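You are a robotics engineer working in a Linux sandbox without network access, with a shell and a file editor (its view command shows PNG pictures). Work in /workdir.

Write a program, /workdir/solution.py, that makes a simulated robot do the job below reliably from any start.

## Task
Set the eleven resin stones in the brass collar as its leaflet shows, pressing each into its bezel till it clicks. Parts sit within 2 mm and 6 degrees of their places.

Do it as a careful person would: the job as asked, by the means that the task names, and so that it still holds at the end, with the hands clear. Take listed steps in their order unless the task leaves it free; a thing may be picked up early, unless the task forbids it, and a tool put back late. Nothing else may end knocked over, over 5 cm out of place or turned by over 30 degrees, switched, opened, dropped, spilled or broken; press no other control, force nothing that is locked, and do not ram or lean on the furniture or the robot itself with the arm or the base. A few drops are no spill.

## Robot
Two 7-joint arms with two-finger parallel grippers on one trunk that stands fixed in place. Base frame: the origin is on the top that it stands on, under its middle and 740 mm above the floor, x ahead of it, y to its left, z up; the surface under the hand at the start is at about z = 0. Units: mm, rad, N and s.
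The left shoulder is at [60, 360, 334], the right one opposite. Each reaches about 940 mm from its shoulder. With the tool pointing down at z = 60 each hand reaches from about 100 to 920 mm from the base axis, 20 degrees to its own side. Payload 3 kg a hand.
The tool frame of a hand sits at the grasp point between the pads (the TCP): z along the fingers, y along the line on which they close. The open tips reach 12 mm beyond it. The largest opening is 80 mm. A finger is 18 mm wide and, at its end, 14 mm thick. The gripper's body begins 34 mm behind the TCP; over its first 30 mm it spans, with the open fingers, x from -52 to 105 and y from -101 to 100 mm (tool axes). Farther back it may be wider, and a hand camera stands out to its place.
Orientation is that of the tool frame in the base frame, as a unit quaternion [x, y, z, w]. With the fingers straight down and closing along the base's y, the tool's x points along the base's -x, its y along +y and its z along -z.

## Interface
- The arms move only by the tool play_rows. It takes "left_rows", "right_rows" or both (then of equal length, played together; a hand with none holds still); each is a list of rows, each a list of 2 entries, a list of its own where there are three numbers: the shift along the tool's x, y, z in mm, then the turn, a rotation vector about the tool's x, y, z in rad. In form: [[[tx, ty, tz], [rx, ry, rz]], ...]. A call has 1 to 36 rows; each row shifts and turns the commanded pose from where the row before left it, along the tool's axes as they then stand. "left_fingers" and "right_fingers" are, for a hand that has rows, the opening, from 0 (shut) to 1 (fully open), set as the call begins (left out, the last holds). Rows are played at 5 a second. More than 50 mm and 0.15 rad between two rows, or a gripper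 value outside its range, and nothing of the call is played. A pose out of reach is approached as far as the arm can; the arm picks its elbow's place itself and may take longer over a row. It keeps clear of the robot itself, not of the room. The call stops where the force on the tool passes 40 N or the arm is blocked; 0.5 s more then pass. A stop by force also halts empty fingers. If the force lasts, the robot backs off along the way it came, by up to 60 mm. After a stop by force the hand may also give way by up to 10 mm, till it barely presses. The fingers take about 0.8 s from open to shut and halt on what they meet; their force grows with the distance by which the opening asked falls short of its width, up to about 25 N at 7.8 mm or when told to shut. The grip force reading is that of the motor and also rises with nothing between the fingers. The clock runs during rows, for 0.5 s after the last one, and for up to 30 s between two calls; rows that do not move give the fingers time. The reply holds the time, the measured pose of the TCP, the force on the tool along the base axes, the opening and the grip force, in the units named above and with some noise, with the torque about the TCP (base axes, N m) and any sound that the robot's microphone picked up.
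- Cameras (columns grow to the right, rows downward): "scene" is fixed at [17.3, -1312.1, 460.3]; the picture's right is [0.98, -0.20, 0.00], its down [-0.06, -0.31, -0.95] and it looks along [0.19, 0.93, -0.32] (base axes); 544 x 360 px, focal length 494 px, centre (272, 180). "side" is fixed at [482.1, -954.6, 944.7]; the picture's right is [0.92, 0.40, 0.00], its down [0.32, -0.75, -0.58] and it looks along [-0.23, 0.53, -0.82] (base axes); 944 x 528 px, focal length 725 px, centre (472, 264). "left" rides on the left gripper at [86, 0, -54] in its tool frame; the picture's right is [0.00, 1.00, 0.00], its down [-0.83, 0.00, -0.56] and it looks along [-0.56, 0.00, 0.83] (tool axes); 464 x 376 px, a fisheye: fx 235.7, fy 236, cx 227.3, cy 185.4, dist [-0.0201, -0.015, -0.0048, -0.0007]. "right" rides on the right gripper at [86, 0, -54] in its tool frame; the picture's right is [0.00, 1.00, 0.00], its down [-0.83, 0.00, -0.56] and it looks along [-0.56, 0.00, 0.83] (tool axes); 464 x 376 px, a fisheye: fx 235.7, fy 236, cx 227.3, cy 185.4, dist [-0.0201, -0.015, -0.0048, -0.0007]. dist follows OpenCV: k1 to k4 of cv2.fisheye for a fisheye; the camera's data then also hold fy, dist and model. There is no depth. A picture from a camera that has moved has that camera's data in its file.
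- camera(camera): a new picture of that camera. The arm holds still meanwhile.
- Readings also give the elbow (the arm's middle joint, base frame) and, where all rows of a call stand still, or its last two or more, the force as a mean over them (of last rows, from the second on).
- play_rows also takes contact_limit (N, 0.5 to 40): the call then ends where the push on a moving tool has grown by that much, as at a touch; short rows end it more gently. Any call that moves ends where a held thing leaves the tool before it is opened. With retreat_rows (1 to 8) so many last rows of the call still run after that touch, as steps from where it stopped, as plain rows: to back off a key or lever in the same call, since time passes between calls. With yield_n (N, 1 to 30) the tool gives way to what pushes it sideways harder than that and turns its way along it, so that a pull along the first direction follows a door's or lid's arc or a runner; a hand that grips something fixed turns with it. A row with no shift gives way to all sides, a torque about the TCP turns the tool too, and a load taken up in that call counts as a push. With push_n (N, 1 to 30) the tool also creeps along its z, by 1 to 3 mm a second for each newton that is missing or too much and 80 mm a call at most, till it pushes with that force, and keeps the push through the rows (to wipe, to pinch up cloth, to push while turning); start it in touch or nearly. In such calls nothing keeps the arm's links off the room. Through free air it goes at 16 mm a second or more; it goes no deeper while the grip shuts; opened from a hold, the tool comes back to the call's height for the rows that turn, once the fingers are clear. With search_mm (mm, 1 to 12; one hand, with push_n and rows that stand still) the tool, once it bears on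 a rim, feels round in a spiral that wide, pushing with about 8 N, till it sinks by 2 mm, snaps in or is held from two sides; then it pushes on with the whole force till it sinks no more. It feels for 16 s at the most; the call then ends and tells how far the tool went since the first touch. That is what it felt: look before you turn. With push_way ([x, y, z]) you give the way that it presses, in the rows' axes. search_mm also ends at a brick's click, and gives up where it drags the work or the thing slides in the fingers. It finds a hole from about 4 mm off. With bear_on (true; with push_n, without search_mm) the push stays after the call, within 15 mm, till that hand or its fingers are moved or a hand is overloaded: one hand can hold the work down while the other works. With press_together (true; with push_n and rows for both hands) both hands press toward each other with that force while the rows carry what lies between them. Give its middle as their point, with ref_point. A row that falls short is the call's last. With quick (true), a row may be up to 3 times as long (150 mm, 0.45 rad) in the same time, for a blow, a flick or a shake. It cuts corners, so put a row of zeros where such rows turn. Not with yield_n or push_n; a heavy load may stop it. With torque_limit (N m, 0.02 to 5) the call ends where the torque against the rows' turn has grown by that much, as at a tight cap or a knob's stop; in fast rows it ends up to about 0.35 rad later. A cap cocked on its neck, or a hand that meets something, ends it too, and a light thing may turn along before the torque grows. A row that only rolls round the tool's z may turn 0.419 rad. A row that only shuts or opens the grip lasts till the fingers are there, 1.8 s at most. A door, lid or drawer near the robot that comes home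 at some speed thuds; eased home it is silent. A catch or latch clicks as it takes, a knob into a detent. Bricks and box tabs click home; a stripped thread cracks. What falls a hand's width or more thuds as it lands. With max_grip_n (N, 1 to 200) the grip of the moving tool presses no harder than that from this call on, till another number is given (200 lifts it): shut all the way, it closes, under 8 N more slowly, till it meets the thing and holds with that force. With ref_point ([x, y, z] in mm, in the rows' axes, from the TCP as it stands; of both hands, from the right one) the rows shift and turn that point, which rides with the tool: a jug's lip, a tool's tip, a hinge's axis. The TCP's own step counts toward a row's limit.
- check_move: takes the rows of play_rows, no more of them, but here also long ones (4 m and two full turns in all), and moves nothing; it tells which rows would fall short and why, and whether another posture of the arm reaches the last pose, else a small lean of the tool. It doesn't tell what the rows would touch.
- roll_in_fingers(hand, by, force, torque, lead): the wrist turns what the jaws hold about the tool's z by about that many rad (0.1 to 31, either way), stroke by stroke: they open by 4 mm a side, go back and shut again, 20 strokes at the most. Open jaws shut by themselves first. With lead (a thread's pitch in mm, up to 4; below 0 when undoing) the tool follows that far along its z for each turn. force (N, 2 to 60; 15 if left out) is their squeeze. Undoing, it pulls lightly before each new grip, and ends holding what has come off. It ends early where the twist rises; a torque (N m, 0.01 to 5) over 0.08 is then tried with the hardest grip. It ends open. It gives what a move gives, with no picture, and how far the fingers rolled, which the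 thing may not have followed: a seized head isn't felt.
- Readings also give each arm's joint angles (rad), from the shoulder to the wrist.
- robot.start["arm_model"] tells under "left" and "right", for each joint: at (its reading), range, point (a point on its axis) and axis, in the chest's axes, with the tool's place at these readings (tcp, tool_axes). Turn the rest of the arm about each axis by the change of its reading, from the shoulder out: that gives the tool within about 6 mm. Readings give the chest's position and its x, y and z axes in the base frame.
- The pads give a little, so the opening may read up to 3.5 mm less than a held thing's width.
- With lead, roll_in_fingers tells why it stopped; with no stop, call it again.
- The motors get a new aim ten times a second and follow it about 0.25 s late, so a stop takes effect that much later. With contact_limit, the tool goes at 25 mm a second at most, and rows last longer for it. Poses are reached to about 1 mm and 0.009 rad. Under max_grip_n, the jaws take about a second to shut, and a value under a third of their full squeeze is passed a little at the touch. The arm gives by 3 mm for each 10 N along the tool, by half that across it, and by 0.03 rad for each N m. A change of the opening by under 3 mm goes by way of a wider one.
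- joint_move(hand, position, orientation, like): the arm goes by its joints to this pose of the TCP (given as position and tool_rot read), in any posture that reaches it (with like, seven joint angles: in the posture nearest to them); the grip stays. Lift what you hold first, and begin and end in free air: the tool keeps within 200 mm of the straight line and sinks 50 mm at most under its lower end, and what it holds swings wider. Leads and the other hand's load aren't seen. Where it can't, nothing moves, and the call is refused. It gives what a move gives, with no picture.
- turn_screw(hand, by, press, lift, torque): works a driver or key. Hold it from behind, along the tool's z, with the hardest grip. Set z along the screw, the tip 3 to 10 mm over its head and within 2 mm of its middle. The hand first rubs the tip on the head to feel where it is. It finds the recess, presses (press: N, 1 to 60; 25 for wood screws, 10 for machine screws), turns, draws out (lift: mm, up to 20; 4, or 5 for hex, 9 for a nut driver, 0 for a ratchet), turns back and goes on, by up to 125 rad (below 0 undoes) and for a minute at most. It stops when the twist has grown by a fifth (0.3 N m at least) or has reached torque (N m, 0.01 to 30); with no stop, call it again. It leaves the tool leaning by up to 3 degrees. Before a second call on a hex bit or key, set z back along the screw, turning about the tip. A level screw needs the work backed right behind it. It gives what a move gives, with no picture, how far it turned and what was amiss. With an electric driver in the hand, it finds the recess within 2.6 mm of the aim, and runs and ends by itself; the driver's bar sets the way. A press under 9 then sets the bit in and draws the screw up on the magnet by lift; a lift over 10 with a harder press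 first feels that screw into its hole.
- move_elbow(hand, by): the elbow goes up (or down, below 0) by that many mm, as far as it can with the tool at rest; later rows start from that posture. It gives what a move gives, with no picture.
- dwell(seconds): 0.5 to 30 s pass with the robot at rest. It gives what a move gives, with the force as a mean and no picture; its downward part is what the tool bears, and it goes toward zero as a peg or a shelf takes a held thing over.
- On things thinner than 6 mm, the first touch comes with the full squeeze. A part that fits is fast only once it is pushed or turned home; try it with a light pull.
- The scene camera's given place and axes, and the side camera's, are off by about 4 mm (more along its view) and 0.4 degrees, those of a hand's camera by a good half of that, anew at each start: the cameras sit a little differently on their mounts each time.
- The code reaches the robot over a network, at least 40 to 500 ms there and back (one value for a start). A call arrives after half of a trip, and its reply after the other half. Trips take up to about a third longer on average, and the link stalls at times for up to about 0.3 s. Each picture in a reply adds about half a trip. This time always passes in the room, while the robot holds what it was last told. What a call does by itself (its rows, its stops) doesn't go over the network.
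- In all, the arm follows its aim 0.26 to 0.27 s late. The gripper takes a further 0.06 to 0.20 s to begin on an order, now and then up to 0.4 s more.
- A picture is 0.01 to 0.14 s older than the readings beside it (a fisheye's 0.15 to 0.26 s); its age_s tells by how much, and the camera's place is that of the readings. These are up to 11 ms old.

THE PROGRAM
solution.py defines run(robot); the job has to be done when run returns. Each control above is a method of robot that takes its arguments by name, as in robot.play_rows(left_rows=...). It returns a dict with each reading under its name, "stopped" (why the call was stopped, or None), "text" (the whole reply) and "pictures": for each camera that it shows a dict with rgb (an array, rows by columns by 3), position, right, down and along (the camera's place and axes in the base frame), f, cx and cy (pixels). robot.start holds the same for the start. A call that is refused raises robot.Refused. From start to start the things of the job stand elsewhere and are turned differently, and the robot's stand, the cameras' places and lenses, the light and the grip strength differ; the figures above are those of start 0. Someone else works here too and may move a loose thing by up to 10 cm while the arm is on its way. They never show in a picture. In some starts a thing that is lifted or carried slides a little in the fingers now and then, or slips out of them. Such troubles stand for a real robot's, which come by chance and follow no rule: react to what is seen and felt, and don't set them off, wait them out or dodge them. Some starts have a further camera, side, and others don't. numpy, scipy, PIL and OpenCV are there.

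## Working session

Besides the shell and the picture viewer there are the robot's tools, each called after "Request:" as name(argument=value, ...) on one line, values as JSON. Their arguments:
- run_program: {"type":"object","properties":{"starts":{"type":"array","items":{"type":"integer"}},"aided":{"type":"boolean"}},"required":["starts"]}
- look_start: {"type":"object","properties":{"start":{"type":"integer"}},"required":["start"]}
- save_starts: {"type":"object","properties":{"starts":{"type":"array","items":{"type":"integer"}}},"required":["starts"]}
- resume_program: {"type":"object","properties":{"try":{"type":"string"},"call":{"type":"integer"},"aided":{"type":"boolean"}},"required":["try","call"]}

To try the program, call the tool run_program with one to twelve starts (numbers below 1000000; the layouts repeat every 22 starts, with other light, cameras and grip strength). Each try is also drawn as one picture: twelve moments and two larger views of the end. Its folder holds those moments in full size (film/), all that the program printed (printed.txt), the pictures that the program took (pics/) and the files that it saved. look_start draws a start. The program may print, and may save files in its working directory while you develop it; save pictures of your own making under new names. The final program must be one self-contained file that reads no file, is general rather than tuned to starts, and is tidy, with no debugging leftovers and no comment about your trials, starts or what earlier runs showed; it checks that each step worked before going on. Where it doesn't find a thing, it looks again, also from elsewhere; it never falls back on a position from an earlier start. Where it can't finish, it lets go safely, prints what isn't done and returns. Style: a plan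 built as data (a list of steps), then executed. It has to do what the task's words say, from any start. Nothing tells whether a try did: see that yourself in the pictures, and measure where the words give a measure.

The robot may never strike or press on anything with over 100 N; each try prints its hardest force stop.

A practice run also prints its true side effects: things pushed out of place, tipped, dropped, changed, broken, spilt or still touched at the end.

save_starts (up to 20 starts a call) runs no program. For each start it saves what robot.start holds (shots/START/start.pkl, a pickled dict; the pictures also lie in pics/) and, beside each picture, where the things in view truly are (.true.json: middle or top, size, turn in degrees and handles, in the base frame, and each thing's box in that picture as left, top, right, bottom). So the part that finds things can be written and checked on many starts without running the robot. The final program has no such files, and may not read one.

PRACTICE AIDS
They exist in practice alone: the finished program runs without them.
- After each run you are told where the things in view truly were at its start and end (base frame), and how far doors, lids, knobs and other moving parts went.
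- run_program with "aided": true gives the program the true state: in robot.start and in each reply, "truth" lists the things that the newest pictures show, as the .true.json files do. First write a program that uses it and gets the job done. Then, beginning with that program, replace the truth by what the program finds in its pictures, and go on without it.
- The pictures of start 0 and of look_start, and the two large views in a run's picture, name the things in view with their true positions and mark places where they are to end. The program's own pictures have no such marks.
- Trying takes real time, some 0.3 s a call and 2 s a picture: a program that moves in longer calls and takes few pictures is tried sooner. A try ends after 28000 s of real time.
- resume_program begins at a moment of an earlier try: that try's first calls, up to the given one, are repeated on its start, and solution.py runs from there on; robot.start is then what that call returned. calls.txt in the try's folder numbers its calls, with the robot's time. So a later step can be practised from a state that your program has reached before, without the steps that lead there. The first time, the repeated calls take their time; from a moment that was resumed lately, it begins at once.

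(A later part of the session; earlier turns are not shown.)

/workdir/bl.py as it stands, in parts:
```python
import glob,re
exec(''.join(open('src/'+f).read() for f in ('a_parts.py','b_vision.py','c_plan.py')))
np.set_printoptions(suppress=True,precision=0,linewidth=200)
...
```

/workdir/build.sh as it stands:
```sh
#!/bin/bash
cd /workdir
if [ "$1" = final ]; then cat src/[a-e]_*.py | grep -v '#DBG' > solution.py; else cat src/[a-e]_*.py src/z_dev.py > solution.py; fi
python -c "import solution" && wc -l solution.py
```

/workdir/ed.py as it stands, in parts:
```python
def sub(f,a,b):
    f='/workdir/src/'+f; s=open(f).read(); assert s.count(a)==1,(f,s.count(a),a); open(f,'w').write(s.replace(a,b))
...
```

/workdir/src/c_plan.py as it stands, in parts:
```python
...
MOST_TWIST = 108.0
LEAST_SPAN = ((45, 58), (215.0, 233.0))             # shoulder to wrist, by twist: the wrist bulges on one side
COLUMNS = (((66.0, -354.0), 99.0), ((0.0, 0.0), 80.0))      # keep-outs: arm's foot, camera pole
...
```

```bash
cd /workdir; sed -n 1,330p src/e_job.py
```

```text
# The job ------------------------------------------------------------------------------------

HIGH_VIEWS = [np.array([385.0, y, 300.0, 0.0, 25.0, 0.0]) for y in (-300, -450, -130, 20)]
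HOME = HIGH_VIEWS[0]
UPRIGHT_ARM = [0.2, -0.3, 0.0, 2.4, 0.0, 1.4, 0.2]     # joint angles with the elbow on top
OBLIQUE_PITCH = 15.0    # below this pitch the camera sees a stone under the fingers too obliquely
ABOVE_BEZEL = 7.0       # of a stone's foot over its seat, for the last look
IN_BEZEL = 2.9          # a foot nearer to the seat than this has passed the rim
MOST_ASKEW = 4.0        # a stone that is turned by more than this in its bezel is set again


@dataclass(frozen=True)
class Load:
    """A stone in the fingers."""
    cut: Cut
    grip: Grip
    foot: np.ndarray    # in the tool's frame
    turn: float         # the tool's yaw against the stone's

    def at(self, pose):
        return Stone(self.cut, pose[:3] + axes_of(pose) @ self.foot, pose[3] - self.turn)

    def pose_for(self, foot, yaw):
        return placing(self.foot, foot, (yaw + self.turn, self.grip.pitch, 0))

    def tipped(self):
        """The load as it will lie once the hand has turned it over."""
        cut, grip = self.cut.lying(self.cut.lie - 90), Grip(90.0, TIPPED, lean=0.0, height=3.0)
        pose = grip.pose(Stone(cut, np.zeros(3), 0.0))
        return Load(cut, grip, -pose[:3] @ axes_of(pose), grip.turn)


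class Job:
    def __init__(self, robot):
        self.arm = Arm(robot)
        self.board = None   # the collar as first measured; it has some play between the pins
        self.collar = None
        self.loose = []     # stones that lie about
        self.done = []      # bezels that hold their stone
        self.load = None
        self.lean = 0.0     # of the way by which the hand last went down
        self.upset = False  # whether a stone may have fallen or been tipped over

    # Knowing where things are

    def terrain(self, without=None, filled=None):
        stones = [stone for stone in self.loose if stone is not without]
        bezels = self.done if filled is None else filled
        return Terrain(self.board, stones + [self.collar.seated(bezel) for bezel in bezels])

    def observe(self):
        """Take a picture, bring the list of loose stones up to date, and return those seen."""
        shot = self.arm.shot()
        seated = [self.collar.seated(bezel) for bezel in self.done]
        seen = [stone for stone in find_stones(shot, self.board, seated)
                if all(length(stone.foot - other.foot) > 10 for other in seated)]
        if self.upset:
            seen = [way_up(shot, stone) for stone in seen]
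        if self.load:
            held = self.load.at(self.arm.pose)
            seen = [s for s in seen if not shot.covers(held, shot.project(s.crown().mean(axis=0)), slack=15)]
        missed = [fit_stone(shot, stone, (4, 3, 2)) for stone in self.loose
                  if shot.faces(stone) and not stone.among(seen, 16)]
        seen += [stone for stone in missed if stone.match > 0.6]
        sure = [stone for stone in seen if shot.faces(stone)]
        kept = [stone for stone in self.loose if not shot.faces(stone) and not stone.among(sure, 16)]
        self.loose = sure + kept + [s for s in seen if not shot.faces(s) and not s.among(kept, 16)]
        dbg("saw", [f"{s.cut.name[:2]}{s.cut.lie or ''}{s.foot[:2]}{s.yaw:.0f}/{s.match:.2f}" for s in sure], "of", len(self.loose))  #DBG
        return seen

    def look_again(self, stone):
        near = [other for other in self.observe() if other.among([stone], 130)]
        if not near:
            raise Setback(f"the {stone.cut.name} stone is not where it was")
        found = min(near, key=lambda other: length(other.foot - stone.foot))
        period = found.cut.period
        found.yaw = stone.yaw + (wrap(found.yaw - stone.yaw, period) if period else 0)
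        self.loose = [found] + [other for other in self.loose if not other.among([found], 15)]
        dbg_stone("look", found)  #DBG
        return found

    def look_closely(self, stone):
        if not any(self.travel(pose) for pose in itertools.islice(viewpoints(stone.foot, self.terrain()), 6)):
            raise Setback(f"there is no close view of the {stone.cut.name} stone")
        return self.look_again(stone)

    def look_down_on(self, stone):
        """A picture from straight above the stone, where its outline tells its turn best."""
        views = overhead_views(stone.foot, twist_of(self.arm.pose), self.arm.gap, self.terrain())
        any(self.travel(pose) for pose in itertools.islice(views, 4))
        return self.arm.shot()

    def follow_collar(self, shot):
        collar, _, agreeing = fit_collar([shot], self.collar, (4, 2, 2))
        dbg("collar", collar.origin, collar.yaw, agreeing)  #DBG
        if agreeing > 40:
            self.collar = collar

    def view(self, x, y, height, yaw=0.0):
        """Bring the camera over a point of the collar's frame."""
        lens = self.board.to_base([x, y, height])
        return self.travel(placing(LENS, lens, (self.board.yaw + yaw, 25, 0)))

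    def wanted(self, cut):
        return sum(bezel.cut is cut and bezel not in self.done for bezel in BEZELS)

    def candidates(self, cut):
        """The loose stones of that cut, no more than are wanted, the surest first."""
        stones = [stone for stone in self.loose if stone.cut.name == cut.name]
        return sorted(stones, key=lambda stone: -stone.match)[:self.wanted(cut)]

    def nearest(self, cut, point):
        if not self.candidates(cut):
            raise Setback(f"no {cut.name} stone is in sight")
        return min(self.candidates(cut), key=lambda stone: length(stone.foot - point))

    # Getting about

    def travel(self, end, opening=None, then=()):
        """Go to a pose above the work, if there is a way there and on to further poses."""
        self.raise_elbow()
        if opening and opening > self.arm.gap + 15:
            self.arm.set_fingers(opening)       # the check of a move counts the fingers as they stand
        corners = (self.load.at(end).corners() - end[:3]) @ axes_of(end) if self.load else None
        widest, wound_up = max(self.arm.gap, opening or 0), False
        for route in itertools.islice(self.terrain().routes(self.arm.pose, end, widest, corners), 3):
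            if self.arm.reaches(*route, *then):
                cramped = leeway(chain([self.arm.pose, *route], 20), widest).min() < 30
                self.arm.go(*route, step=18 if cramped else 35, opening=opening)
                return True
            wound_up = length(self.arm.pose[:3] - HOME[:3]) > 20
        return wound_up and self.unwind() and self.travel(end, opening, then)

    def raise_elbow(self):
        """Bring the elbow back on top if the shoulder has turned over or it has swung out to the side."""
        if abs(self.arm.swivel) > 1.6:
            self.unwind()
        if abs(self.arm.swivel) > 0.9:
            self.arm.move_elbow(200)

    def unwind(self):
        """Rise well clear of the work and go by the joints to the arm's usual posture, if it can be done."""
        arm = self.arm
        dbg("UNWIND", arm.reading["right_joint angles"])  #DBG
        gates = self.terrain().gates(arm.pose, arm.gap, None)
        gates.sort(key=lambda gate: -leeway(gate[None], arm.gap)[0])
        for gate, pitch in itertools.product(gates, (HOME[4], arm.pose[4])):
            above = np.r_[HOME[:3], bearing_of(HOME) + twist_of(gate), pitch, 0]
            if arm.reaches(gate, above):
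                arm.go(gate, above, step=18)
                arm.go_by_joints(HOME, UPRIGHT_ARM)
                return True
        dbg("UNWIND failed")  #DBG
        return False

    def approach(self, stone, options):
        """Hover over a stone by one of the options, till a last picture agrees with the plan.

        Returns the option, or None if none will do, and the stone as last seen.
        """
        for _ in range(4):
            for way in itertools.islice(options(stone), 15):
                if self.travel(way.descent(stone, self.board)[0], way.opening(stone), way.work(stone)):
                    break
            else:
                return None, stone
            self.lean, planned = way.lean, stone
            if way.pose(stone)[4] > OBLIQUE_PITCH:
                stone = self.look_again(stone)
            unchanged = stone.cut == planned.cut and length(stone.foot - planned.foot) < 4
            if unchanged and way.fits(stone, self.terrain(stone), way.least_margin):
                dbg("WAY", way)  #DBG
                return way, stone
        raise Setback(f"no two pictures of the {stone.cut.name} stone agree")

    def rise(self):
        """Lift the fingertips to the height at which the hand travels."""
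        pose = self.arm.pose
        lowest = carried(np.vstack(fingers(self.arm.gap)), pose[None])[..., 2].min()
        height = self.board.origin[2] + CARRY_HEIGHT - lowest
        if height > 3:
            self.arm.go(moved(pose, height * slant(pose, self.lean)), step=12)

    # Handling a stone

    def hover(self, stone, grip):
        if not self.travel(grip.descent(stone, self.board)[0], None if self.load else grip.opening(stone)):
            raise Setback(f"there is no way to the place of the {stone.cut.name} stone")
        self.lean = grip.lean

    def grasp(self, stone, grip):
        arm, pose = self.arm, grip.pose(stone)
        arm.go(grip.raised(stone, 14))
        arm.settle(grip.raised(stone, 14), 1.0)
        if arm.feel(moved(pose, 0.5 * UP), limit=5, step=2.0) and arm.pose[2] > pose[2] + 2:
            raise Setback(f"the fingers met something beside the {stone.cut.name} stone")
        arm.settle(pose, 1.0)
        arm.set_fingers(0)
        if not -5 < arm.gap - stone.cut.width(grip.turn) < 2.5:
            raise Setback(f"the fingers shut to {arm.gap:.0f} mm on the {stone.cut.name} stone")
        foot = (stone.foot - arm.pose[:3]) @ axes_of(arm.pose) * [1, 0, 1]
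        turn = grip.turn + (0 if stone.cut.sides else wrap(arm.pose[3] - pose[3]))
        self.load = Load(stone.cut, grip, foot, turn)

    def comes_free(self):
        """Lift the gripped stone a little; if the collar comes with it, put it back and let go."""
        low = self.arm.pose
        self.arm.go(moved(low, 5 * UP), step=2)
        if self.arm.weight() < 0.5:
            return True
        self.arm.feel(low)
        self.let_go(1.5)
        return False

    def pick(self, stone, grip):
        self.grasp(stone, grip)
        self.loose.remove(stone)
        if on_plate(*self.board.to_own(stone.foot)[:2]) and not self.comes_free():
            raise Setback(f"the {stone.cut.name} stone is fast in the collar")
        self.rise()
        self.check_load()

    def check_load(self):
        if self.arm.gap < 8:
            raise Setback(f"the {self.load.cut.name} stone slipped out of the fingers")

    def let_go(self, play):
        self.arm.set_fingers(max(self.arm.gap, self.load.cut.width(self.load.turn)) + 2 * play)
        self.load = None
        self.rise()

    def put_down(self, near, suits=lambda place: True):
        """Lay the stone in the fingers on a free place of the mat, and return that place."""
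        arm, load = self.arm, self.load
        places = resting_places(load.cut, load.grip, near, self.terrain())
        for place in itertools.islice(filter(suits, places), 12):
            if self.travel(load.grip.descent(place, self.board)[0], then=load.grip.work(place)):
                self.observe()
                if load.grip.fits(place, self.terrain(), 2):
                    break
        else:
            raise Setback(f"there is no place for the {load.cut.name} stone")
        self.check_load()
        self.lean = load.grip.lean
        arm.go(load.grip.raised(place, 10), step=15)
        arm.feel(load.pose_for(place.foot - 1.5 * UP, place.yaw), limit=3, step=1.0)
        self.let_go(load.grip.play)
        return place

    def drag(self, stone, drag):
        """Slide a stone under a fingertip, and return the place where it should end."""
        arm, pose = self.arm, drag.pose(stone)
        arm.go(drag.raised(stone, 12), step=12)
        if not arm.feel(moved(pose, 3.5 * UP), limit=3, step=1.2):
            arm.settle(moved(pose, 3.5 * UP))
            if not any(arm.feel(moved(pose, -depth * UP), limit=2, step=0.5) for depth in (6, 10)):
                raise Setback(f"the fingertip missed the {stone.cut.name} stone")
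        arm.slide(drag.shift, force=6.0)
        self.rise()
        return replace(stone, foot=stone.foot + drag.shift)

    def grips_for(self, stone, bezel, margins=(4, 2)):
        """The grips that lead into that bezel, once the earlier ones are filled."""
        terrain = self.terrain(stone, filled=BEZELS[:BEZELS.index(bezel)])
        return direct_grips(stone, self.collar.seated(bezel), terrain, margins)

    def improve(self, stone, bezel):
        """Turn a stone over if it is not upright; else carry it to a better place or, at worst, drag it."""
        def suits(place):
            if place.cut.lie != UPRIGHT:
                return any(tipping_grips(place, self.terrain(), (4,)))
            return any(self.grips_for(place, bezel, (4,)))

        self.upset |= stone.cut.lie != UPRIGHT
        for options in (tipping_grips, rough_grips, drags):
            way, stone = self.approach(stone, lambda stone: options(stone, self.terrain(stone)))
            if way and options is drags:
                return self.look_closely(self.drag(stone, way))
            if way:
                self.pick(stone, way)
                self.load = self.load.tipped() if options is tipping_grips else self.load
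                near = stone.foot if self.done else self.collar.seated(bezel).foot
                return self.look_closely(self.put_down(near, suits))
        raise Setback(f"the {stone.cut.name} stone lies out of the hand's reach")

    def make_handy(self, stone, bezel):
        if not any(self.grips_for(stone, bezel, (4,))):
            stone = self.look_closely(stone)
        for _ in range(6):
            if any(self.grips_for(stone, bezel)):
                return stone
            stone = self.improve(stone, bezel)
        raise Setback(f"the {stone.cut.name} stone does not come within reach")

    def take(self, bezel):
        """Pick up a stone for that bezel."""
        stone = self.nearest(bezel.cut, self.collar.seated(bezel).foot)
        for _ in range(3):
            stone = self.make_handy(stone, bezel)
            grip, stone = self.approach(stone, lambda stone: self.grips_for(stone, bezel))
            if grip:
                break
            stone = self.improve(stone, bezel)
        else:
            raise Setback(f"there is no grip on the {bezel} stone")
        if stone.cut.oval:
            stone.yaw = fit_stone(self.look_down_on(stone), stone, (4, 3, 2, 2)).yaw
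            dbg_stone("above", stone)  #DBG
            self.hover(stone, grip)
        self.pick(stone, grip)

    def bring(self, bezel):
        """Carry the stone over its bezel."""
        target, load = self.collar.seated(bezel), self.load
        setting = setting_grip(target, self.terrain(), load.grip.pitch)
        if not setting:
            raise Setback(f"there is no room at the {bezel} bezel")
        turn = load.turn - load.grip.turn + setting.turn
        self.load = replace(load, grip=replace(load.grip, turn=setting.turn), turn=turn)
        self.hover(target, setting)

    def over(self, bezel, height, turn=0.0):
        """The pose that holds the stone that far above its seat."""
        target = self.collar.seated(bezel)
        return self.load.pose_for(target.foot + height * UP, target.yaw + turn)

    def line_up(self, bezel):
        """Hold the stone just over its bezel, and measure both in the same picture."""
```

```bash
cd /workdir; sed -n 331,600p src/e_job.py; cat src/z_dev.py
```

```text
        arm, load = self.arm, self.load
        arm.go(self.over(bezel, ABOVE_BEZEL + 1), step=10)
        self.check_load()
        shot = arm.shot()
        self.follow_collar(shot)
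        expected = load.at(arm.pose)
        seen = fit_stone(shot, expected, (6, 4, 2, 2), slide=heading(arm.pose[3]))
        dbg("held", (seen.foot - expected.foot) @ spin(arm.pose[3]), seen.match)  #DBG
        dbg_stone("expected", expected); dbg_stone("seen", seen)  #DBG
        if seen.match > 0.25:
            slid = seen.foot - expected.foot
            trust = 1.0 if length(slid) > 3 else 0.5
            self.load = replace(load, foot=load.foot + trust * slid @ axes_of(arm.pose))

    def insert(self, bezel):
        """Lower the stone into its bezel and push it home."""
        arm = self.arm
        arm.sounds.clear()
        arm.settle(self.over(bezel, 5), 0.55)
        arm.feel(self.over(bezel, -3), limit=4, step=0.6)
        dbg("touch", (arm.pose - self.over(bezel, 0))[:3], arm.sounds)  #DBG
        for radius in (2.5, 4):
            if "snap" not in arm.sounds:
                arm.push(14, search_mm=radius)
                dbg("searched", (arm.pose - self.over(bezel, 0))[:3], arm.sounds)  #DBG
        self.check_load()
        if arm.pose[2] > self.over(bezel, IN_BEZEL + 2 * ("snap" in arm.sounds))[2]:
            raise Setback(f"the {bezel} stone does not go into its bezel")
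        arm.push(6)
        self.done.append(bezel)

    def clicked_in_by_itself(self, bezel):
        """Count a stone as set if it left the fingers with a click and now shows in its bezel."""
        for stone in self.loose:
            if "snap" in self.arm.sounds and stone.among([self.collar.seated(bezel)], 5):
                self.loose.remove(stone)
                self.done.append(bezel)
                return True
        return False

    def sits_true(self, bezel):
        """Whether the stone in that bezel, seen from above, is in its place and not askew."""
        shot = self.look_down_on(self.collar.seated(bezel))
        self.follow_collar(shot)
        target = self.collar.seated(bezel)
        seen = fit_stone(shot, target, (4, 3, 2, 2))
        dbg_stone("seated", seen); dbg("off", seen.foot - target.foot, seen.yaw - target.yaw)  #DBG
        if "snap" not in self.arm.sounds and (seen.match < 0.5 or length(seen.foot - target.foot) > 2.5):
            self.done.remove(bezel)
            raise Setback(f"the {bezel} stone does not lie in its bezel")
        return not bezel.cut.period or seen.match < 0.7 or abs(seen.yaw - target.yaw) < MOST_ASKEW

    def take_out(self, bezel):
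        """Lift the stone out of that bezel; False, with empty fingers, if it stays fast."""
        target = self.collar.seated(bezel)
        grip = setting_grip(target, self.terrain(filled=self.done[:-1]), 25)
        if not grip:
            return False
        grip = replace(grip, height=grip.height + 1)
        self.hover(target, grip)
        self.grasp(target, grip)
        if not self.comes_free():
            return False
        self.done.remove(bezel)
        return True

    def tap(self, spot, force):
        """Come down on a spot with the shut fingertips; returns the height at which they stopped."""
        arm = self.arm
        hover, above, below = (placing([-PAD, 0, TIP], np.r_[spot[:2], z], (self.board.yaw, 25, 0))
                               for z in (self.board.origin[2] + CARRY_HEIGHT, spot[2] + 6, spot[2] - 7))
        if not self.travel(hover, opening=0):
            raise Setback("the collar is out of reach")
        self.lean = 0.0
        arm.go(above, step=10)
        arm.settle(above)
        arm.feel(below, limit=force, step=0.6)
        height = arm.pose[2] - above[2] + 6
        self.rise()
        return height

    # The steps of the plan

    def make_room(self):
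        x, y, _ = self.arm.reading["left_position"]
        self.arm.park_left(np.array([x, y + 30, 400.0]), np.array([570.0, 260.0, 420.0]))
        self.arm.go_by_joints(HOME, UPRIGHT_ARM)

    def find_collar(self):
        for pose in HIGH_VIEWS:
            self.arm.go(pose, opening=FULL_OPENING)
            shot = self.arm.shot()
            rough = spot_collar(shot)
            if rough:
                collar, _, agreeing = fit_collar([shot], rough, (4, 3, 2))
                if agreeing > 40:
                    self.board = self.collar = collar
                    return
        raise Setback("the collar is not in sight")

    def feel_board(self):
        """Touch the board inside the collar to learn its height."""
        offset = self.tap(self.board.to_base(NECK), force=2.5)
        dbg("board", offset)  #DBG
        if abs(offset) > 4.5:
            raise Setback("the board is not at the height expected")
        self.board = self.collar = replace(self.board, origin=self.board.origin + offset * UP)

    def calibrate(self):
        """Measure the collar and the camera's mount together, from several sides."""
        self.arm.set_fingers(FULL_OPENING)
        views = ((9, -45, 175, 60), (-11, 0, 175, 0), (9, 45, 175, -60), (10, 170, 290), (10, -170, 290))
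        shots = [self.arm.shot() for view in views if self.view(*view)]
        if len(shots) < 3:
            raise Setback("there are too few views of the collar")
        collar, mount, agreeing = fit_collar(shots, self.collar, (7, 5, 3, 2), self.arm.mount)
        dbg("calibrated", collar.origin, collar.yaw, agreeing); dbg("mount", *mount)  #DBG
        if agreeing < 60:
            raise Setback("the pictures of the collar do not agree")
        self.board, self.collar, self.arm.mount = collar, collar, mount

    def survey(self):
        """Look over the bench until all the stones that are still to be set are known."""
        def missing():
            return [cut.name for cut in CUTS if len(self.candidates(cut)) < self.wanted(cut)]

        views = [(10, -170, 290), (0, 0, 290), (10, 170, 290)]
        further = [(x, y, 230) for x in (70, -50) for y in (260, 130, 0, -130, -260)]
        for view in views + further:
            if (view in views or missing()) and self.view(*view):
                self.observe()
        if missing():
            raise Setback("stones not in sight: " + ", ".join(missing()))

    def lay_out(self, cut):
        """Make the stones of that cut handy, each on its own side, so that none crosses set ones."""
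        def side(stone):
            return self.board.to_own(stone.foot)[1]

        bezels = [bezel for bezel in BEZELS if bezel.cut is cut]
        for bezel, known in zip(bezels, sorted(self.candidates(cut), key=side, reverse=True)):
            stone = self.make_handy(self.nearest(cut, known.foot), bezel)
            if side(stone) * np.sign(bezel.y) < -BOARD[2] / 2:
                self.improve(stone, bezel)

    def set_stone(self, bezel):
        if bezel not in self.done and not self.clicked_in_by_itself(bezel):
            self.arm.sounds.clear()
            self.take(bezel)
            self.bring(bezel)
            self.line_up(bezel)
            self.insert(bezel)
            self.let_go(1.5)
        true = self.sits_true(bezel)
        if true and self.arm.sounds[-1:] != ["snap"]:
            self.press(bezel)
        if not (true and "snap" in self.arm.sounds) and any(self.take_out(bezel) for _ in range(3)):
            raise Setback(f"the {bezel} stone " + ("did not click" if true else "went in askew"))
        dbg("SET", bezel)  #DBG

    def press(self, bezel):
        height = self.tap(self.collar.seated(bezel).foot + bezel.cut.thickness * UP, force=15)
        dbg("pressed", bezel, height, self.arm.sounds)  #DBG
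        if abs(height) > 4:
            raise Setback(f"the {bezel} stone is not at the height of its seat")

    def inspect(self):
        """Check in a picture that every bezel holds its stone."""
        if not self.view(10, 0, 190):
            raise Setback("there is no view of the collar")
        shot = self.arm.shot()
        self.follow_collar(shot)
        for bezel in BEZELS:
            target = self.collar.seated(bezel)
            seen = fit_stone(shot, target)
            dbg("inspect", bezel, seen.foot - target.foot, seen.yaw - target.yaw, seen.match)  #DBG
            if seen.match < 0.3 or length(seen.foot - target.foot) > 3:
                raise Setback(f"the {bezel} stone does not show in its bezel")

    def withdraw(self):
        if self.board and not self.travel(HOME):
            self.arm.go(moved(self.arm.pose, 60 * UP))

    # After a setback

    def empty_hand(self):
        if self.load and self.arm.gap < 8:
            self.load = None
        if not self.load:
            self.arm.set_fingers(self.arm.gap + 4)
        self.rise()
        if self.load:
            self.put_down(self.arm.pose[:3])

    def lay_down(self):
        """Lower the stone in the fingers onto whatever is below, and let go."""
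        if self.load:
            self.arm.feel(moved(self.arm.pose, -self.arm.pose[2] * UP), limit=3, step=2.0)
            self.lean = 0.0
            self.let_go(2.0)


@dataclass(frozen=True)
class Step:
    name: str
    action: object
    arguments: tuple = ()
    attempts: int = 4
    needed: bool = True


PLAN = [
    Step("make room for the right arm", Job.make_room),
    Step("find the collar", Job.find_collar),
    Step("feel the board", Job.feel_board, needed=False),
    Step("measure the collar", Job.calibrate),
    Step("find the stones", Job.survey, attempts=2, needed=False),
    *[Step(f"lay out the {cut.name} stones", Job.lay_out, (cut,), needed=False) for cut in CUTS],
    *[Step(f"set the {bezel} stone", Job.set_stone, (bezel,), attempts=7) for bezel in BEZELS],
    *[Step(f"make sure of the {bezel} stone", Job.press, (bezel,), attempts=2, needed=False)
      for bezel in BEZELS],
    Step("check the collar", Job.inspect, attempts=2),
]


def succeeds(job, name, action, *arguments):
    try:
        action(job, *arguments)
    except (Setback, job.arm.robot.Refused) as setback:
        print(f"{name}: {setback}")
        dbg("SETBACK", setback)  #DBG
        return False
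    return True


def recover(job):
    """Get the fingers empty and the hand clear, and see where the stones are now."""
    job.upset = True
    if not any(succeeds(job, "empty the hand", Job.empty_hand) for _ in range(3)):
        succeeds(job, "lay the stone down", Job.lay_down)
    succeeds(job, "look round", Job.survey)


def carry_out(job, step):
    """Try a step till it works, and put things in order after each failure."""
    for _ in range(step.attempts):
        dbg("=====", step.name, _)  #DBG
        if succeeds(job, step.name, step.action, *step.arguments):
            return True
        if job.board:
            recover(job)
    return False


def run(robot):
    job, remaining = Job(robot), list(PLAN)
    while remaining and (carry_out(job, remaining[0]) or not remaining[0].needed):
        remaining.pop(0)
    succeeds(job, "withdraw", Job.withdraw)
    if remaining:
        print("Not done: " + "; ".join(step.name for step in remaining if step.needed))
    else:
        print("All eleven stones are set.")


# ---- development harness
import pickle as _pickle, re as _re, time as _time, traceback as _tb
_LOG = []; _PICS = []; _TRUTH = {}
np.set_printoptions(suppress=True, linewidth=200, precision=1)
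def dbg(*a):
    _LOG.append(" ".join(f"{x:.2f}" if isinstance(x, float) else str(x) for x in a))
def dbg_stone(tag, s):
    T = [t for t in _TRUTH.get("now") or [] if t["name"].endswith("stone") and s.cut.name in t["name"]]
    if T:
        t = min(T, key=lambda t: length(np.array(t["centre"]) - s.foot))
        dy = wrap(s.yaw - t["yaw"] - (90 if s.cut.name in ("teal", "purple", "green") else 0), s.cut.period) if s.cut.period else 0.0
        dbg(tag, s.cut.name, s.foot, "minus truth", s.foot - t["centre"] + [0, 0, 6], float(dy), s.match, *(["lie", s.cut.lie, "tilt", t["tilt"]] if s.cut.lie or t["tilt"] > 4 else []))
    else: dbg(tag, s.cut.name, s.foot, float(s.yaw), s.match)
class _Proxy:
    def __init__(s, robot):
        s.r = robot; s.start = robot.start; s.Refused = robot.Refused; s.n = 0; s.last = dict(robot.start)
    def __getattr__(s, name):
        def call(**kw):
            s.n += 1
            try: r = getattr(s.r, name)(**kw)
            except s.r.Refused as e:
                _LOG.append(f"  #{s.n} {name} REFUSED {e}"); raise
            k = {a.replace("right_", ""): (len(v) if a.endswith("rows") else round(v, 2) if isinstance(v, float) else v) for a, v in kw.items() if a not in ("push_way", "position", "orientation", "like", "hand")}
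            t = " ".join(f"{a}={v}" for a, v in k.items())
            if name == "camera":
                p = dict(r["pictures"][kw["camera"]]); p.update(tcp=s.last["right_position"], quat=s.last["right_tool_rot"], gap=s.last["right_finger_gap"], truth=r.get("truth"), call=s.n)
                _PICS.append(p); _LOG.append(f"  #{s.n} picture {len(_PICS) - 1}"); _TRUTH["now"] = r.get("truth")
            elif name == "check_move":
                if "fall short" in r["text"]: _LOG.append(f"  #{s.n} check {r['text'][:200]}")
            else:
                s.last.update(r)
                extra = [l[:300] for l in r["text"].split("\n") if not _re.match(r"(left_|right_|chest|clock|right joints|left joints|stops so far|hardest press)", l)]
                _LOG.append(f"  #{s.n} {t} t{r['clock']:.0f} {pose_of(r['right_position'], r['right_tool_rot'])} F{np.array(r.get('right_mean force', r['right_wrist_force']))} g{r['right_finger_gap']} q3 {r['right_joint angles'][2]:.1f} Q{np.array(r['right_joint angles'])} {' | '.join(extra)}")
            return r
        return call
_run = run
def run(robot):
    t0 = _time.time()
    try: _run(_Proxy(robot))
    except Exception:
        _LOG.append(_tb.format_exc()); print(_tb.format_exc()[-600:])
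    finally:
        _LOG.append(f"real time {_time.time() - t0:.0f}")
        open("log.txt", "w").write("\n".join(_LOG) + "\n"); _pickle.dump(_PICS, open("pics.pkl", "wb"))
```

```bash
cd /workdir; python - <<'E'
from ed import *
sub('c_plan.py','LEAST_SPAN = ((45, 58), (215.0, 233.0))             # shoulder to wrist, by twist: the wrist bulges on one side','LEAST_SPAN = ((45, 58), (215.0, 233.0))     # shoulder to wrist, by twist: the wrist bulges on one side')
E
cat ed.py; grep -n LEAST_SPAN src/*.py; cat src/[a-e]_*.py exp4.py src/z_dev.py > solution.py; python -c "import solution"
```

```text
def sub(f,a,b):
    f='/workdir/src/'+f; s=open(f).read(); assert s.count(a)==1,(f,s.count(a),a); open(f,'w').write(s.replace(a,b))
def between(f,a,b,new):
    f='/workdir/src/'+f; s=open(f).read(); i=s.index(a); j=s.index(b,i) if b else len(s); open(f,'w').write(s[:i]+new+s[j:])
src/c_plan.py:7:LEAST_SPAN = ((45, 58), (215.0, 233.0))     # shoulder to wrist, by twist: the wrist bulges on one side
src/c_plan.py:59:    rooms = [wrist_spans(poses) - np.interp(twists, *LEAST_SPAN), MOST_TWIST - np.abs(twists)]
```

Request:
run_program(starts=[317,25], aided=true)

```text
start 317: the program ran to its end; ended at 428 s after 202 calls; force stops 0; side effects: none; picture: runs/047_start317/film.png
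truly, at the start (base frame, mm): oval teal stone middle [162.0, -613.0, 6.0], turned 15.0 degrees; square orange stone middle [180.0, -284.0, 6.0], turned -88.0 degrees; square orange stone middle [177.0, -541.0, 6.0], turned -145.0 degrees; oval purple stone middle [357.0, -580.0, 6.0], turned -66.0 degrees; oval purple stone middle [168.0, -203.0, 6.0], turned -114.0 degrees; round red stone middle [311.0, -558.0, 6.0], turned -58.0 degrees; round red stone middle [228.0, -137.0, 6.0], turned -112.0 degrees; round blue stone middle [216.0, -326.0, 6.0], turned -59.0 degrees; round blue stone middle [284.0, -645.0, 6.0], turned -112.0 degrees; six-sided green stone middle [369.0, -223.0, 6.0], turned -85.0 degrees; six-sided green stone middle [394.0, -178.0, 6.0], turned -66.0 degrees; vial stopper middle [95.0, -814.0, 9.0], turned 90.0 degrees; orange bead vial middle [170.0, -785.0, 23.0], turned -90.0 degrees; green bead vial middle [170.0, -845.0, 23.0], turned -90.0 degrees; vial stopper middle [95.0, -870.0, 9.0], turned 90.0 degrees; teal bead vial middle [230.0, -785.0, 23.0], turned -90.0 degrees
truly, at the end (base frame, mm): oval teal stone middle [162.0, -613.0, 6.0], turned 15.0 degrees; square orange stone middle [180.0, -284.0, 6.0], turned -88.0 degrees; square orange stone middle [177.0, -541.0, 6.0], turned -145.0 degrees; oval purple stone middle [357.0, -580.0, 6.0], turned -66.0 degrees; oval purple stone middle [168.0, -203.0, 6.0], turned -114.0 degrees; round red stone middle [311.0, -558.0, 6.0], turned -58.0 degrees; round red stone middle [228.0, -137.0, 6.0], turned -112.0 degrees; round blue stone middle [216.0, -326.0, 6.0], turned -59.0 degrees; round blue stone middle [284.0, -645.0, 6.0], turned -112.0 degrees; six-sided green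 stone middle [369.0, -223.0, 6.0], turned -85.0 degrees; six-sided green stone middle [394.0, -178.0, 6.0], turned -66.0 degrees; clasp tin middle [290.0, -785.0, 9.0], turned -90.0 degrees; brass collar middle [358.0, -390.0, 23.0], turned -90.0 degrees; teal bead vial middle [230.0, -785.0, 23.0], turned -90.0 degrees; purple bead vial middle [290.0, -845.0, 23.0], turned -90.0 degrees; orange bead vial middle [170.0, -785.0, 23.0], turned -90.0 degrees
tried 27 bad 0

start 25: the program ran to its end; ended at 423 s after 197 calls; force stops 0; side effects: none; picture: runs/047_start25/film.png
truly, at the start (base frame, mm): oval teal stone middle [411.0, -441.0, 6.0], turned -40.0 degrees; square orange stone middle [118.0, -78.0, 6.0], turned -72.0 degrees; square orange stone middle [170.0, -250.0, 6.0], turned -120.0 degrees; oval purple stone middle [352.0, -356.0, 6.0], turned -46.0 degrees; oval purple stone middle [202.0, -79.0, 6.0], turned -154.0 degrees; round red stone middle [167.0, -350.0, 6.0], turned -81.0 degrees; round red stone middle [365.0, -41.0, 6.0], turned -117.0 degrees; round blue stone middle [265.0, -45.0, 6.0], turned -80.0 degrees; round blue stone middle [195.0, -294.0, 6.0], turned -81.0 degrees; six-sided green stone middle [419.0, -5.0, 6.0], turned -98.0 degrees; six-sided green stone middle [284.0, 49.0, 6.0], turned -20.0 degrees; collar leaflet middle [586.0, -169.0, 133.0], turned -91.0 degrees; comb bar middle [365.0, 150.0, 10.0], turned -90.0 degrees; clasp tin middle [290.0, -585.0, 9.0], turned -90.0 degrees; purple bead vial middle [290.0, -645.0, 23.0], turned -90.0 degrees; brass collar middle [358.0, -190.0, 23.0], turned -90.0 degrees
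truly, at the end (base frame, mm): oval teal stone middle [411.0, -441.0, 6.0], turned -40.0 degrees; square orange stone middle [118.0, -78.0, 6.0], turned -72.0 degrees; square orange stone middle [170.0, -250.0, 6.0], turned -120.0 degrees; oval purple stone middle [352.0, -356.0, 6.0], turned -46.0 degrees; oval purple stone middle [202.0, -79.0, 6.0], turned -154.0 degrees; round red stone middle [167.0, -350.0, 6.0], turned -81.0 degrees; round red stone middle [365.0, -41.0, 6.0], turned -117.0 degrees; round blue stone middle [265.0, -45.0, 6.0], turned -80.0 degrees; round blue stone middle [195.0, -294.0, 6.0], turned -81.0 degrees; six-sided green stone middle [419.0, -5.0, 6.0], turned -98.0 degrees; six-sided green stone middle [284.0, 49.0, 6.0], turned -20.0 degrees; comb bar middle [365.0, 150.0, 10.0], turned -90.0 degrees; brass collar middle [358.0, -190.0, 23.0], turned -90.0 degrees; loom cheek middle [264.0, 186.0, 26.0], turned -86.0 degrees; loom cheek middle [206.0, 186.0, 26.0], turned -94.0 degrees; warp roller middle [373.0, 210.0, 12.0], turned -90.0 degrees
tried 27 bad 0
```

```bash
cd /workdir; for d in runs/047_start*; do echo $d; grep -c "^UNWIND" $d/log.txt; grep -E "UNWIND failed|NOWAY|SETBACK|REFUSED|blocked" $d/log.txt | head; done; cat src/[a-e]_*.py exp5.py src/z_dev.py > solution.py; python -c "import solution"
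```

```text
runs/047_start25
9
runs/047_start317
10
```

Request:
run_program(starts=[317,25], aided=true)

```text
start 317: the program ran to its end; ended at 301 s after 96 calls; force stops 0; side effects: none; picture: runs/048_start317/film.png
truly, at the start (base frame, mm): oval teal stone middle [162.0, -613.0, 6.0], turned 15.0 degrees; square orange stone middle [180.0, -284.0, 6.0], turned -88.0 degrees; square orange stone middle [177.0, -541.0, 6.0], turned -145.0 degrees; oval purple stone middle [357.0, -580.0, 6.0], turned -66.0 degrees; oval purple stone middle [168.0, -203.0, 6.0], turned -114.0 degrees; round red stone middle [311.0, -558.0, 6.0], turned -58.0 degrees; round red stone middle [228.0, -137.0, 6.0], turned -112.0 degrees; round blue stone middle [216.0, -326.0, 6.0], turned -59.0 degrees; round blue stone middle [284.0, -645.0, 6.0], turned -112.0 degrees; six-sided green stone middle [369.0, -223.0, 6.0], turned -85.0 degrees; six-sided green stone middle [394.0, -178.0, 6.0], turned -66.0 degrees; vial stopper middle [95.0, -814.0, 9.0], turned 90.0 degrees; orange bead vial middle [170.0, -785.0, 23.0], turned -90.0 degrees; green bead vial middle [170.0, -845.0, 23.0], turned -90.0 degrees; vial stopper middle [95.0, -870.0, 9.0], turned 90.0 degrees; teal bead vial middle [230.0, -785.0, 23.0], turned -90.0 degrees
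truly, at the end (base frame, mm): oval teal stone middle [162.0, -613.0, 6.0], turned 15.0 degrees; square orange stone middle [180.0, -284.0, 6.0], turned -88.0 degrees; square orange stone middle [177.0, -541.0, 6.0], turned -145.0 degrees; oval purple stone middle [357.0, -580.0, 6.0], turned -66.0 degrees; oval purple stone middle [168.0, -203.0, 6.0], turned -114.0 degrees; round red stone middle [311.0, -558.0, 6.0], turned -58.0 degrees; round red stone middle [228.0, -137.0, 6.0], turned -112.0 degrees; round blue stone middle [216.0, -326.0, 6.0], turned -59.0 degrees; round blue stone middle [284.0, -645.0, 6.0], turned -112.0 degrees; six-sided green stone middle [369.0, -223.0, 6.0], turned -85.0 degrees; six-sided green stone middle [394.0, -178.0, 6.0], turned -66.0 degrees; loom cheek middle [206.0, -14.0, 26.0], turned -94.0 degrees; loom cheek middle [264.0, -14.0, 26.0], turned -86.0 degrees; brass collar middle [358.0, -390.0, 23.0], turned -90.0 degrees; comb bar middle [365.0, -50.0, 10.0], turned -90.0 degrees; warp roller middle [373.0, 10.0, 12.0], turned -90.0 degrees
tried 44 bad 0

start 25: the program ran to its end; ended at 293 s after 95 calls; force stops 0; side effects: none; picture: runs/048_start25/film.png
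truly, at the start (base frame, mm): oval teal stone middle [411.0, -441.0, 6.0], turned -40.0 degrees; square orange stone middle [118.0, -78.0, 6.0], turned -72.0 degrees; square orange stone middle [170.0, -250.0, 6.0], turned -120.0 degrees; oval purple stone middle [352.0, -356.0, 6.0], turned -46.0 degrees; oval purple stone middle [202.0, -79.0, 6.0], turned -154.0 degrees; round red stone middle [167.0, -350.0, 6.0], turned -81.0 degrees; round red stone middle [365.0, -41.0, 6.0], turned -117.0 degrees; round blue stone middle [265.0, -45.0, 6.0], turned -80.0 degrees; round blue stone middle [195.0, -294.0, 6.0], turned -81.0 degrees; six-sided green stone middle [419.0, -5.0, 6.0], turned -98.0 degrees; six-sided green stone middle [284.0, 49.0, 6.0], turned -20.0 degrees; collar leaflet middle [586.0, -169.0, 133.0], turned -91.0 degrees; comb bar middle [365.0, 150.0, 10.0], turned -90.0 degrees; clasp tin middle [290.0, -585.0, 9.0], turned -90.0 degrees; purple bead vial middle [290.0, -645.0, 23.0], turned -90.0 degrees; brass collar middle [358.0, -190.0, 23.0], turned -90.0 degrees
truly, at the end (base frame, mm): oval teal stone middle [411.0, -441.0, 6.0], turned -40.0 degrees; square orange stone middle [118.0, -78.0, 6.0], turned -72.0 degrees; square orange stone middle [170.0, -250.0, 6.0], turned -120.0 degrees; oval purple stone middle [352.0, -356.0, 6.0], turned -46.0 degrees; oval purple stone middle [202.0, -79.0, 6.0], turned -154.0 degrees; round red stone middle [167.0, -350.0, 6.0], turned -81.0 degrees; round red stone middle [365.0, -41.0, 6.0], turned -117.0 degrees; round blue stone middle [265.0, -45.0, 6.0], turned -80.0 degrees; round blue stone middle [195.0, -294.0, 6.0], turned -81.0 degrees; six-sided green stone middle [419.0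, -5.0, 6.0], turned -98.0 degrees; six-sided green stone middle [284.0, 49.0, 6.0], turned -20.0 degrees; brass collar middle [358.0, -190.0, 23.0], turned -90.0 degrees; collar leaflet middle [586.0, -169.0, 133.0], turned -91.0 degrees; comb bar middle [365.0, 150.0, 10.0], turned -90.0 degrees; loom cheek middle [206.0, 186.0, 26.0], turned -94.0 degrees; loom cheek middle [264.0, 186.0, 26.0], turned -86.0 degrees
tried 44 bad 0
```

```bash
cd /workdir; grep -E "SETBACK|blocked|NOWAY" runs/048_start*/log.txt | head; ./build.sh final; awk 'length>110{print FNR": "length}' solution.py; grep -nE "dbg|DBG|truth|open\(|pickle" solution.py; python - <<'E'
import ast,re
src=open('/workdir/solution.py').read()
t=ast.parse(src)
names=set()
for n in ast.walk(t):
    if isinstance(n,(ast.FunctionDef,ast.ClassDef)): names.add(n.name)
    if isinstance(n,ast.Name) and isinstance(n.ctx,ast.Store): names.add(n.id)
    if isinstance(n,ast.alias): names.add(n.asname or n.name)
for n in sorted(names):
    if len(re.findall(r'\b'+re.escape(n)+r'\b',src))<2: print("unused",n)
E
python -m pyflakes solution.py 2>&1 | head; cp solution.py final_v2.py
```

```text
1649 solution.py
unused __str__
unused run
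python3.13: No module named pyflakes
```

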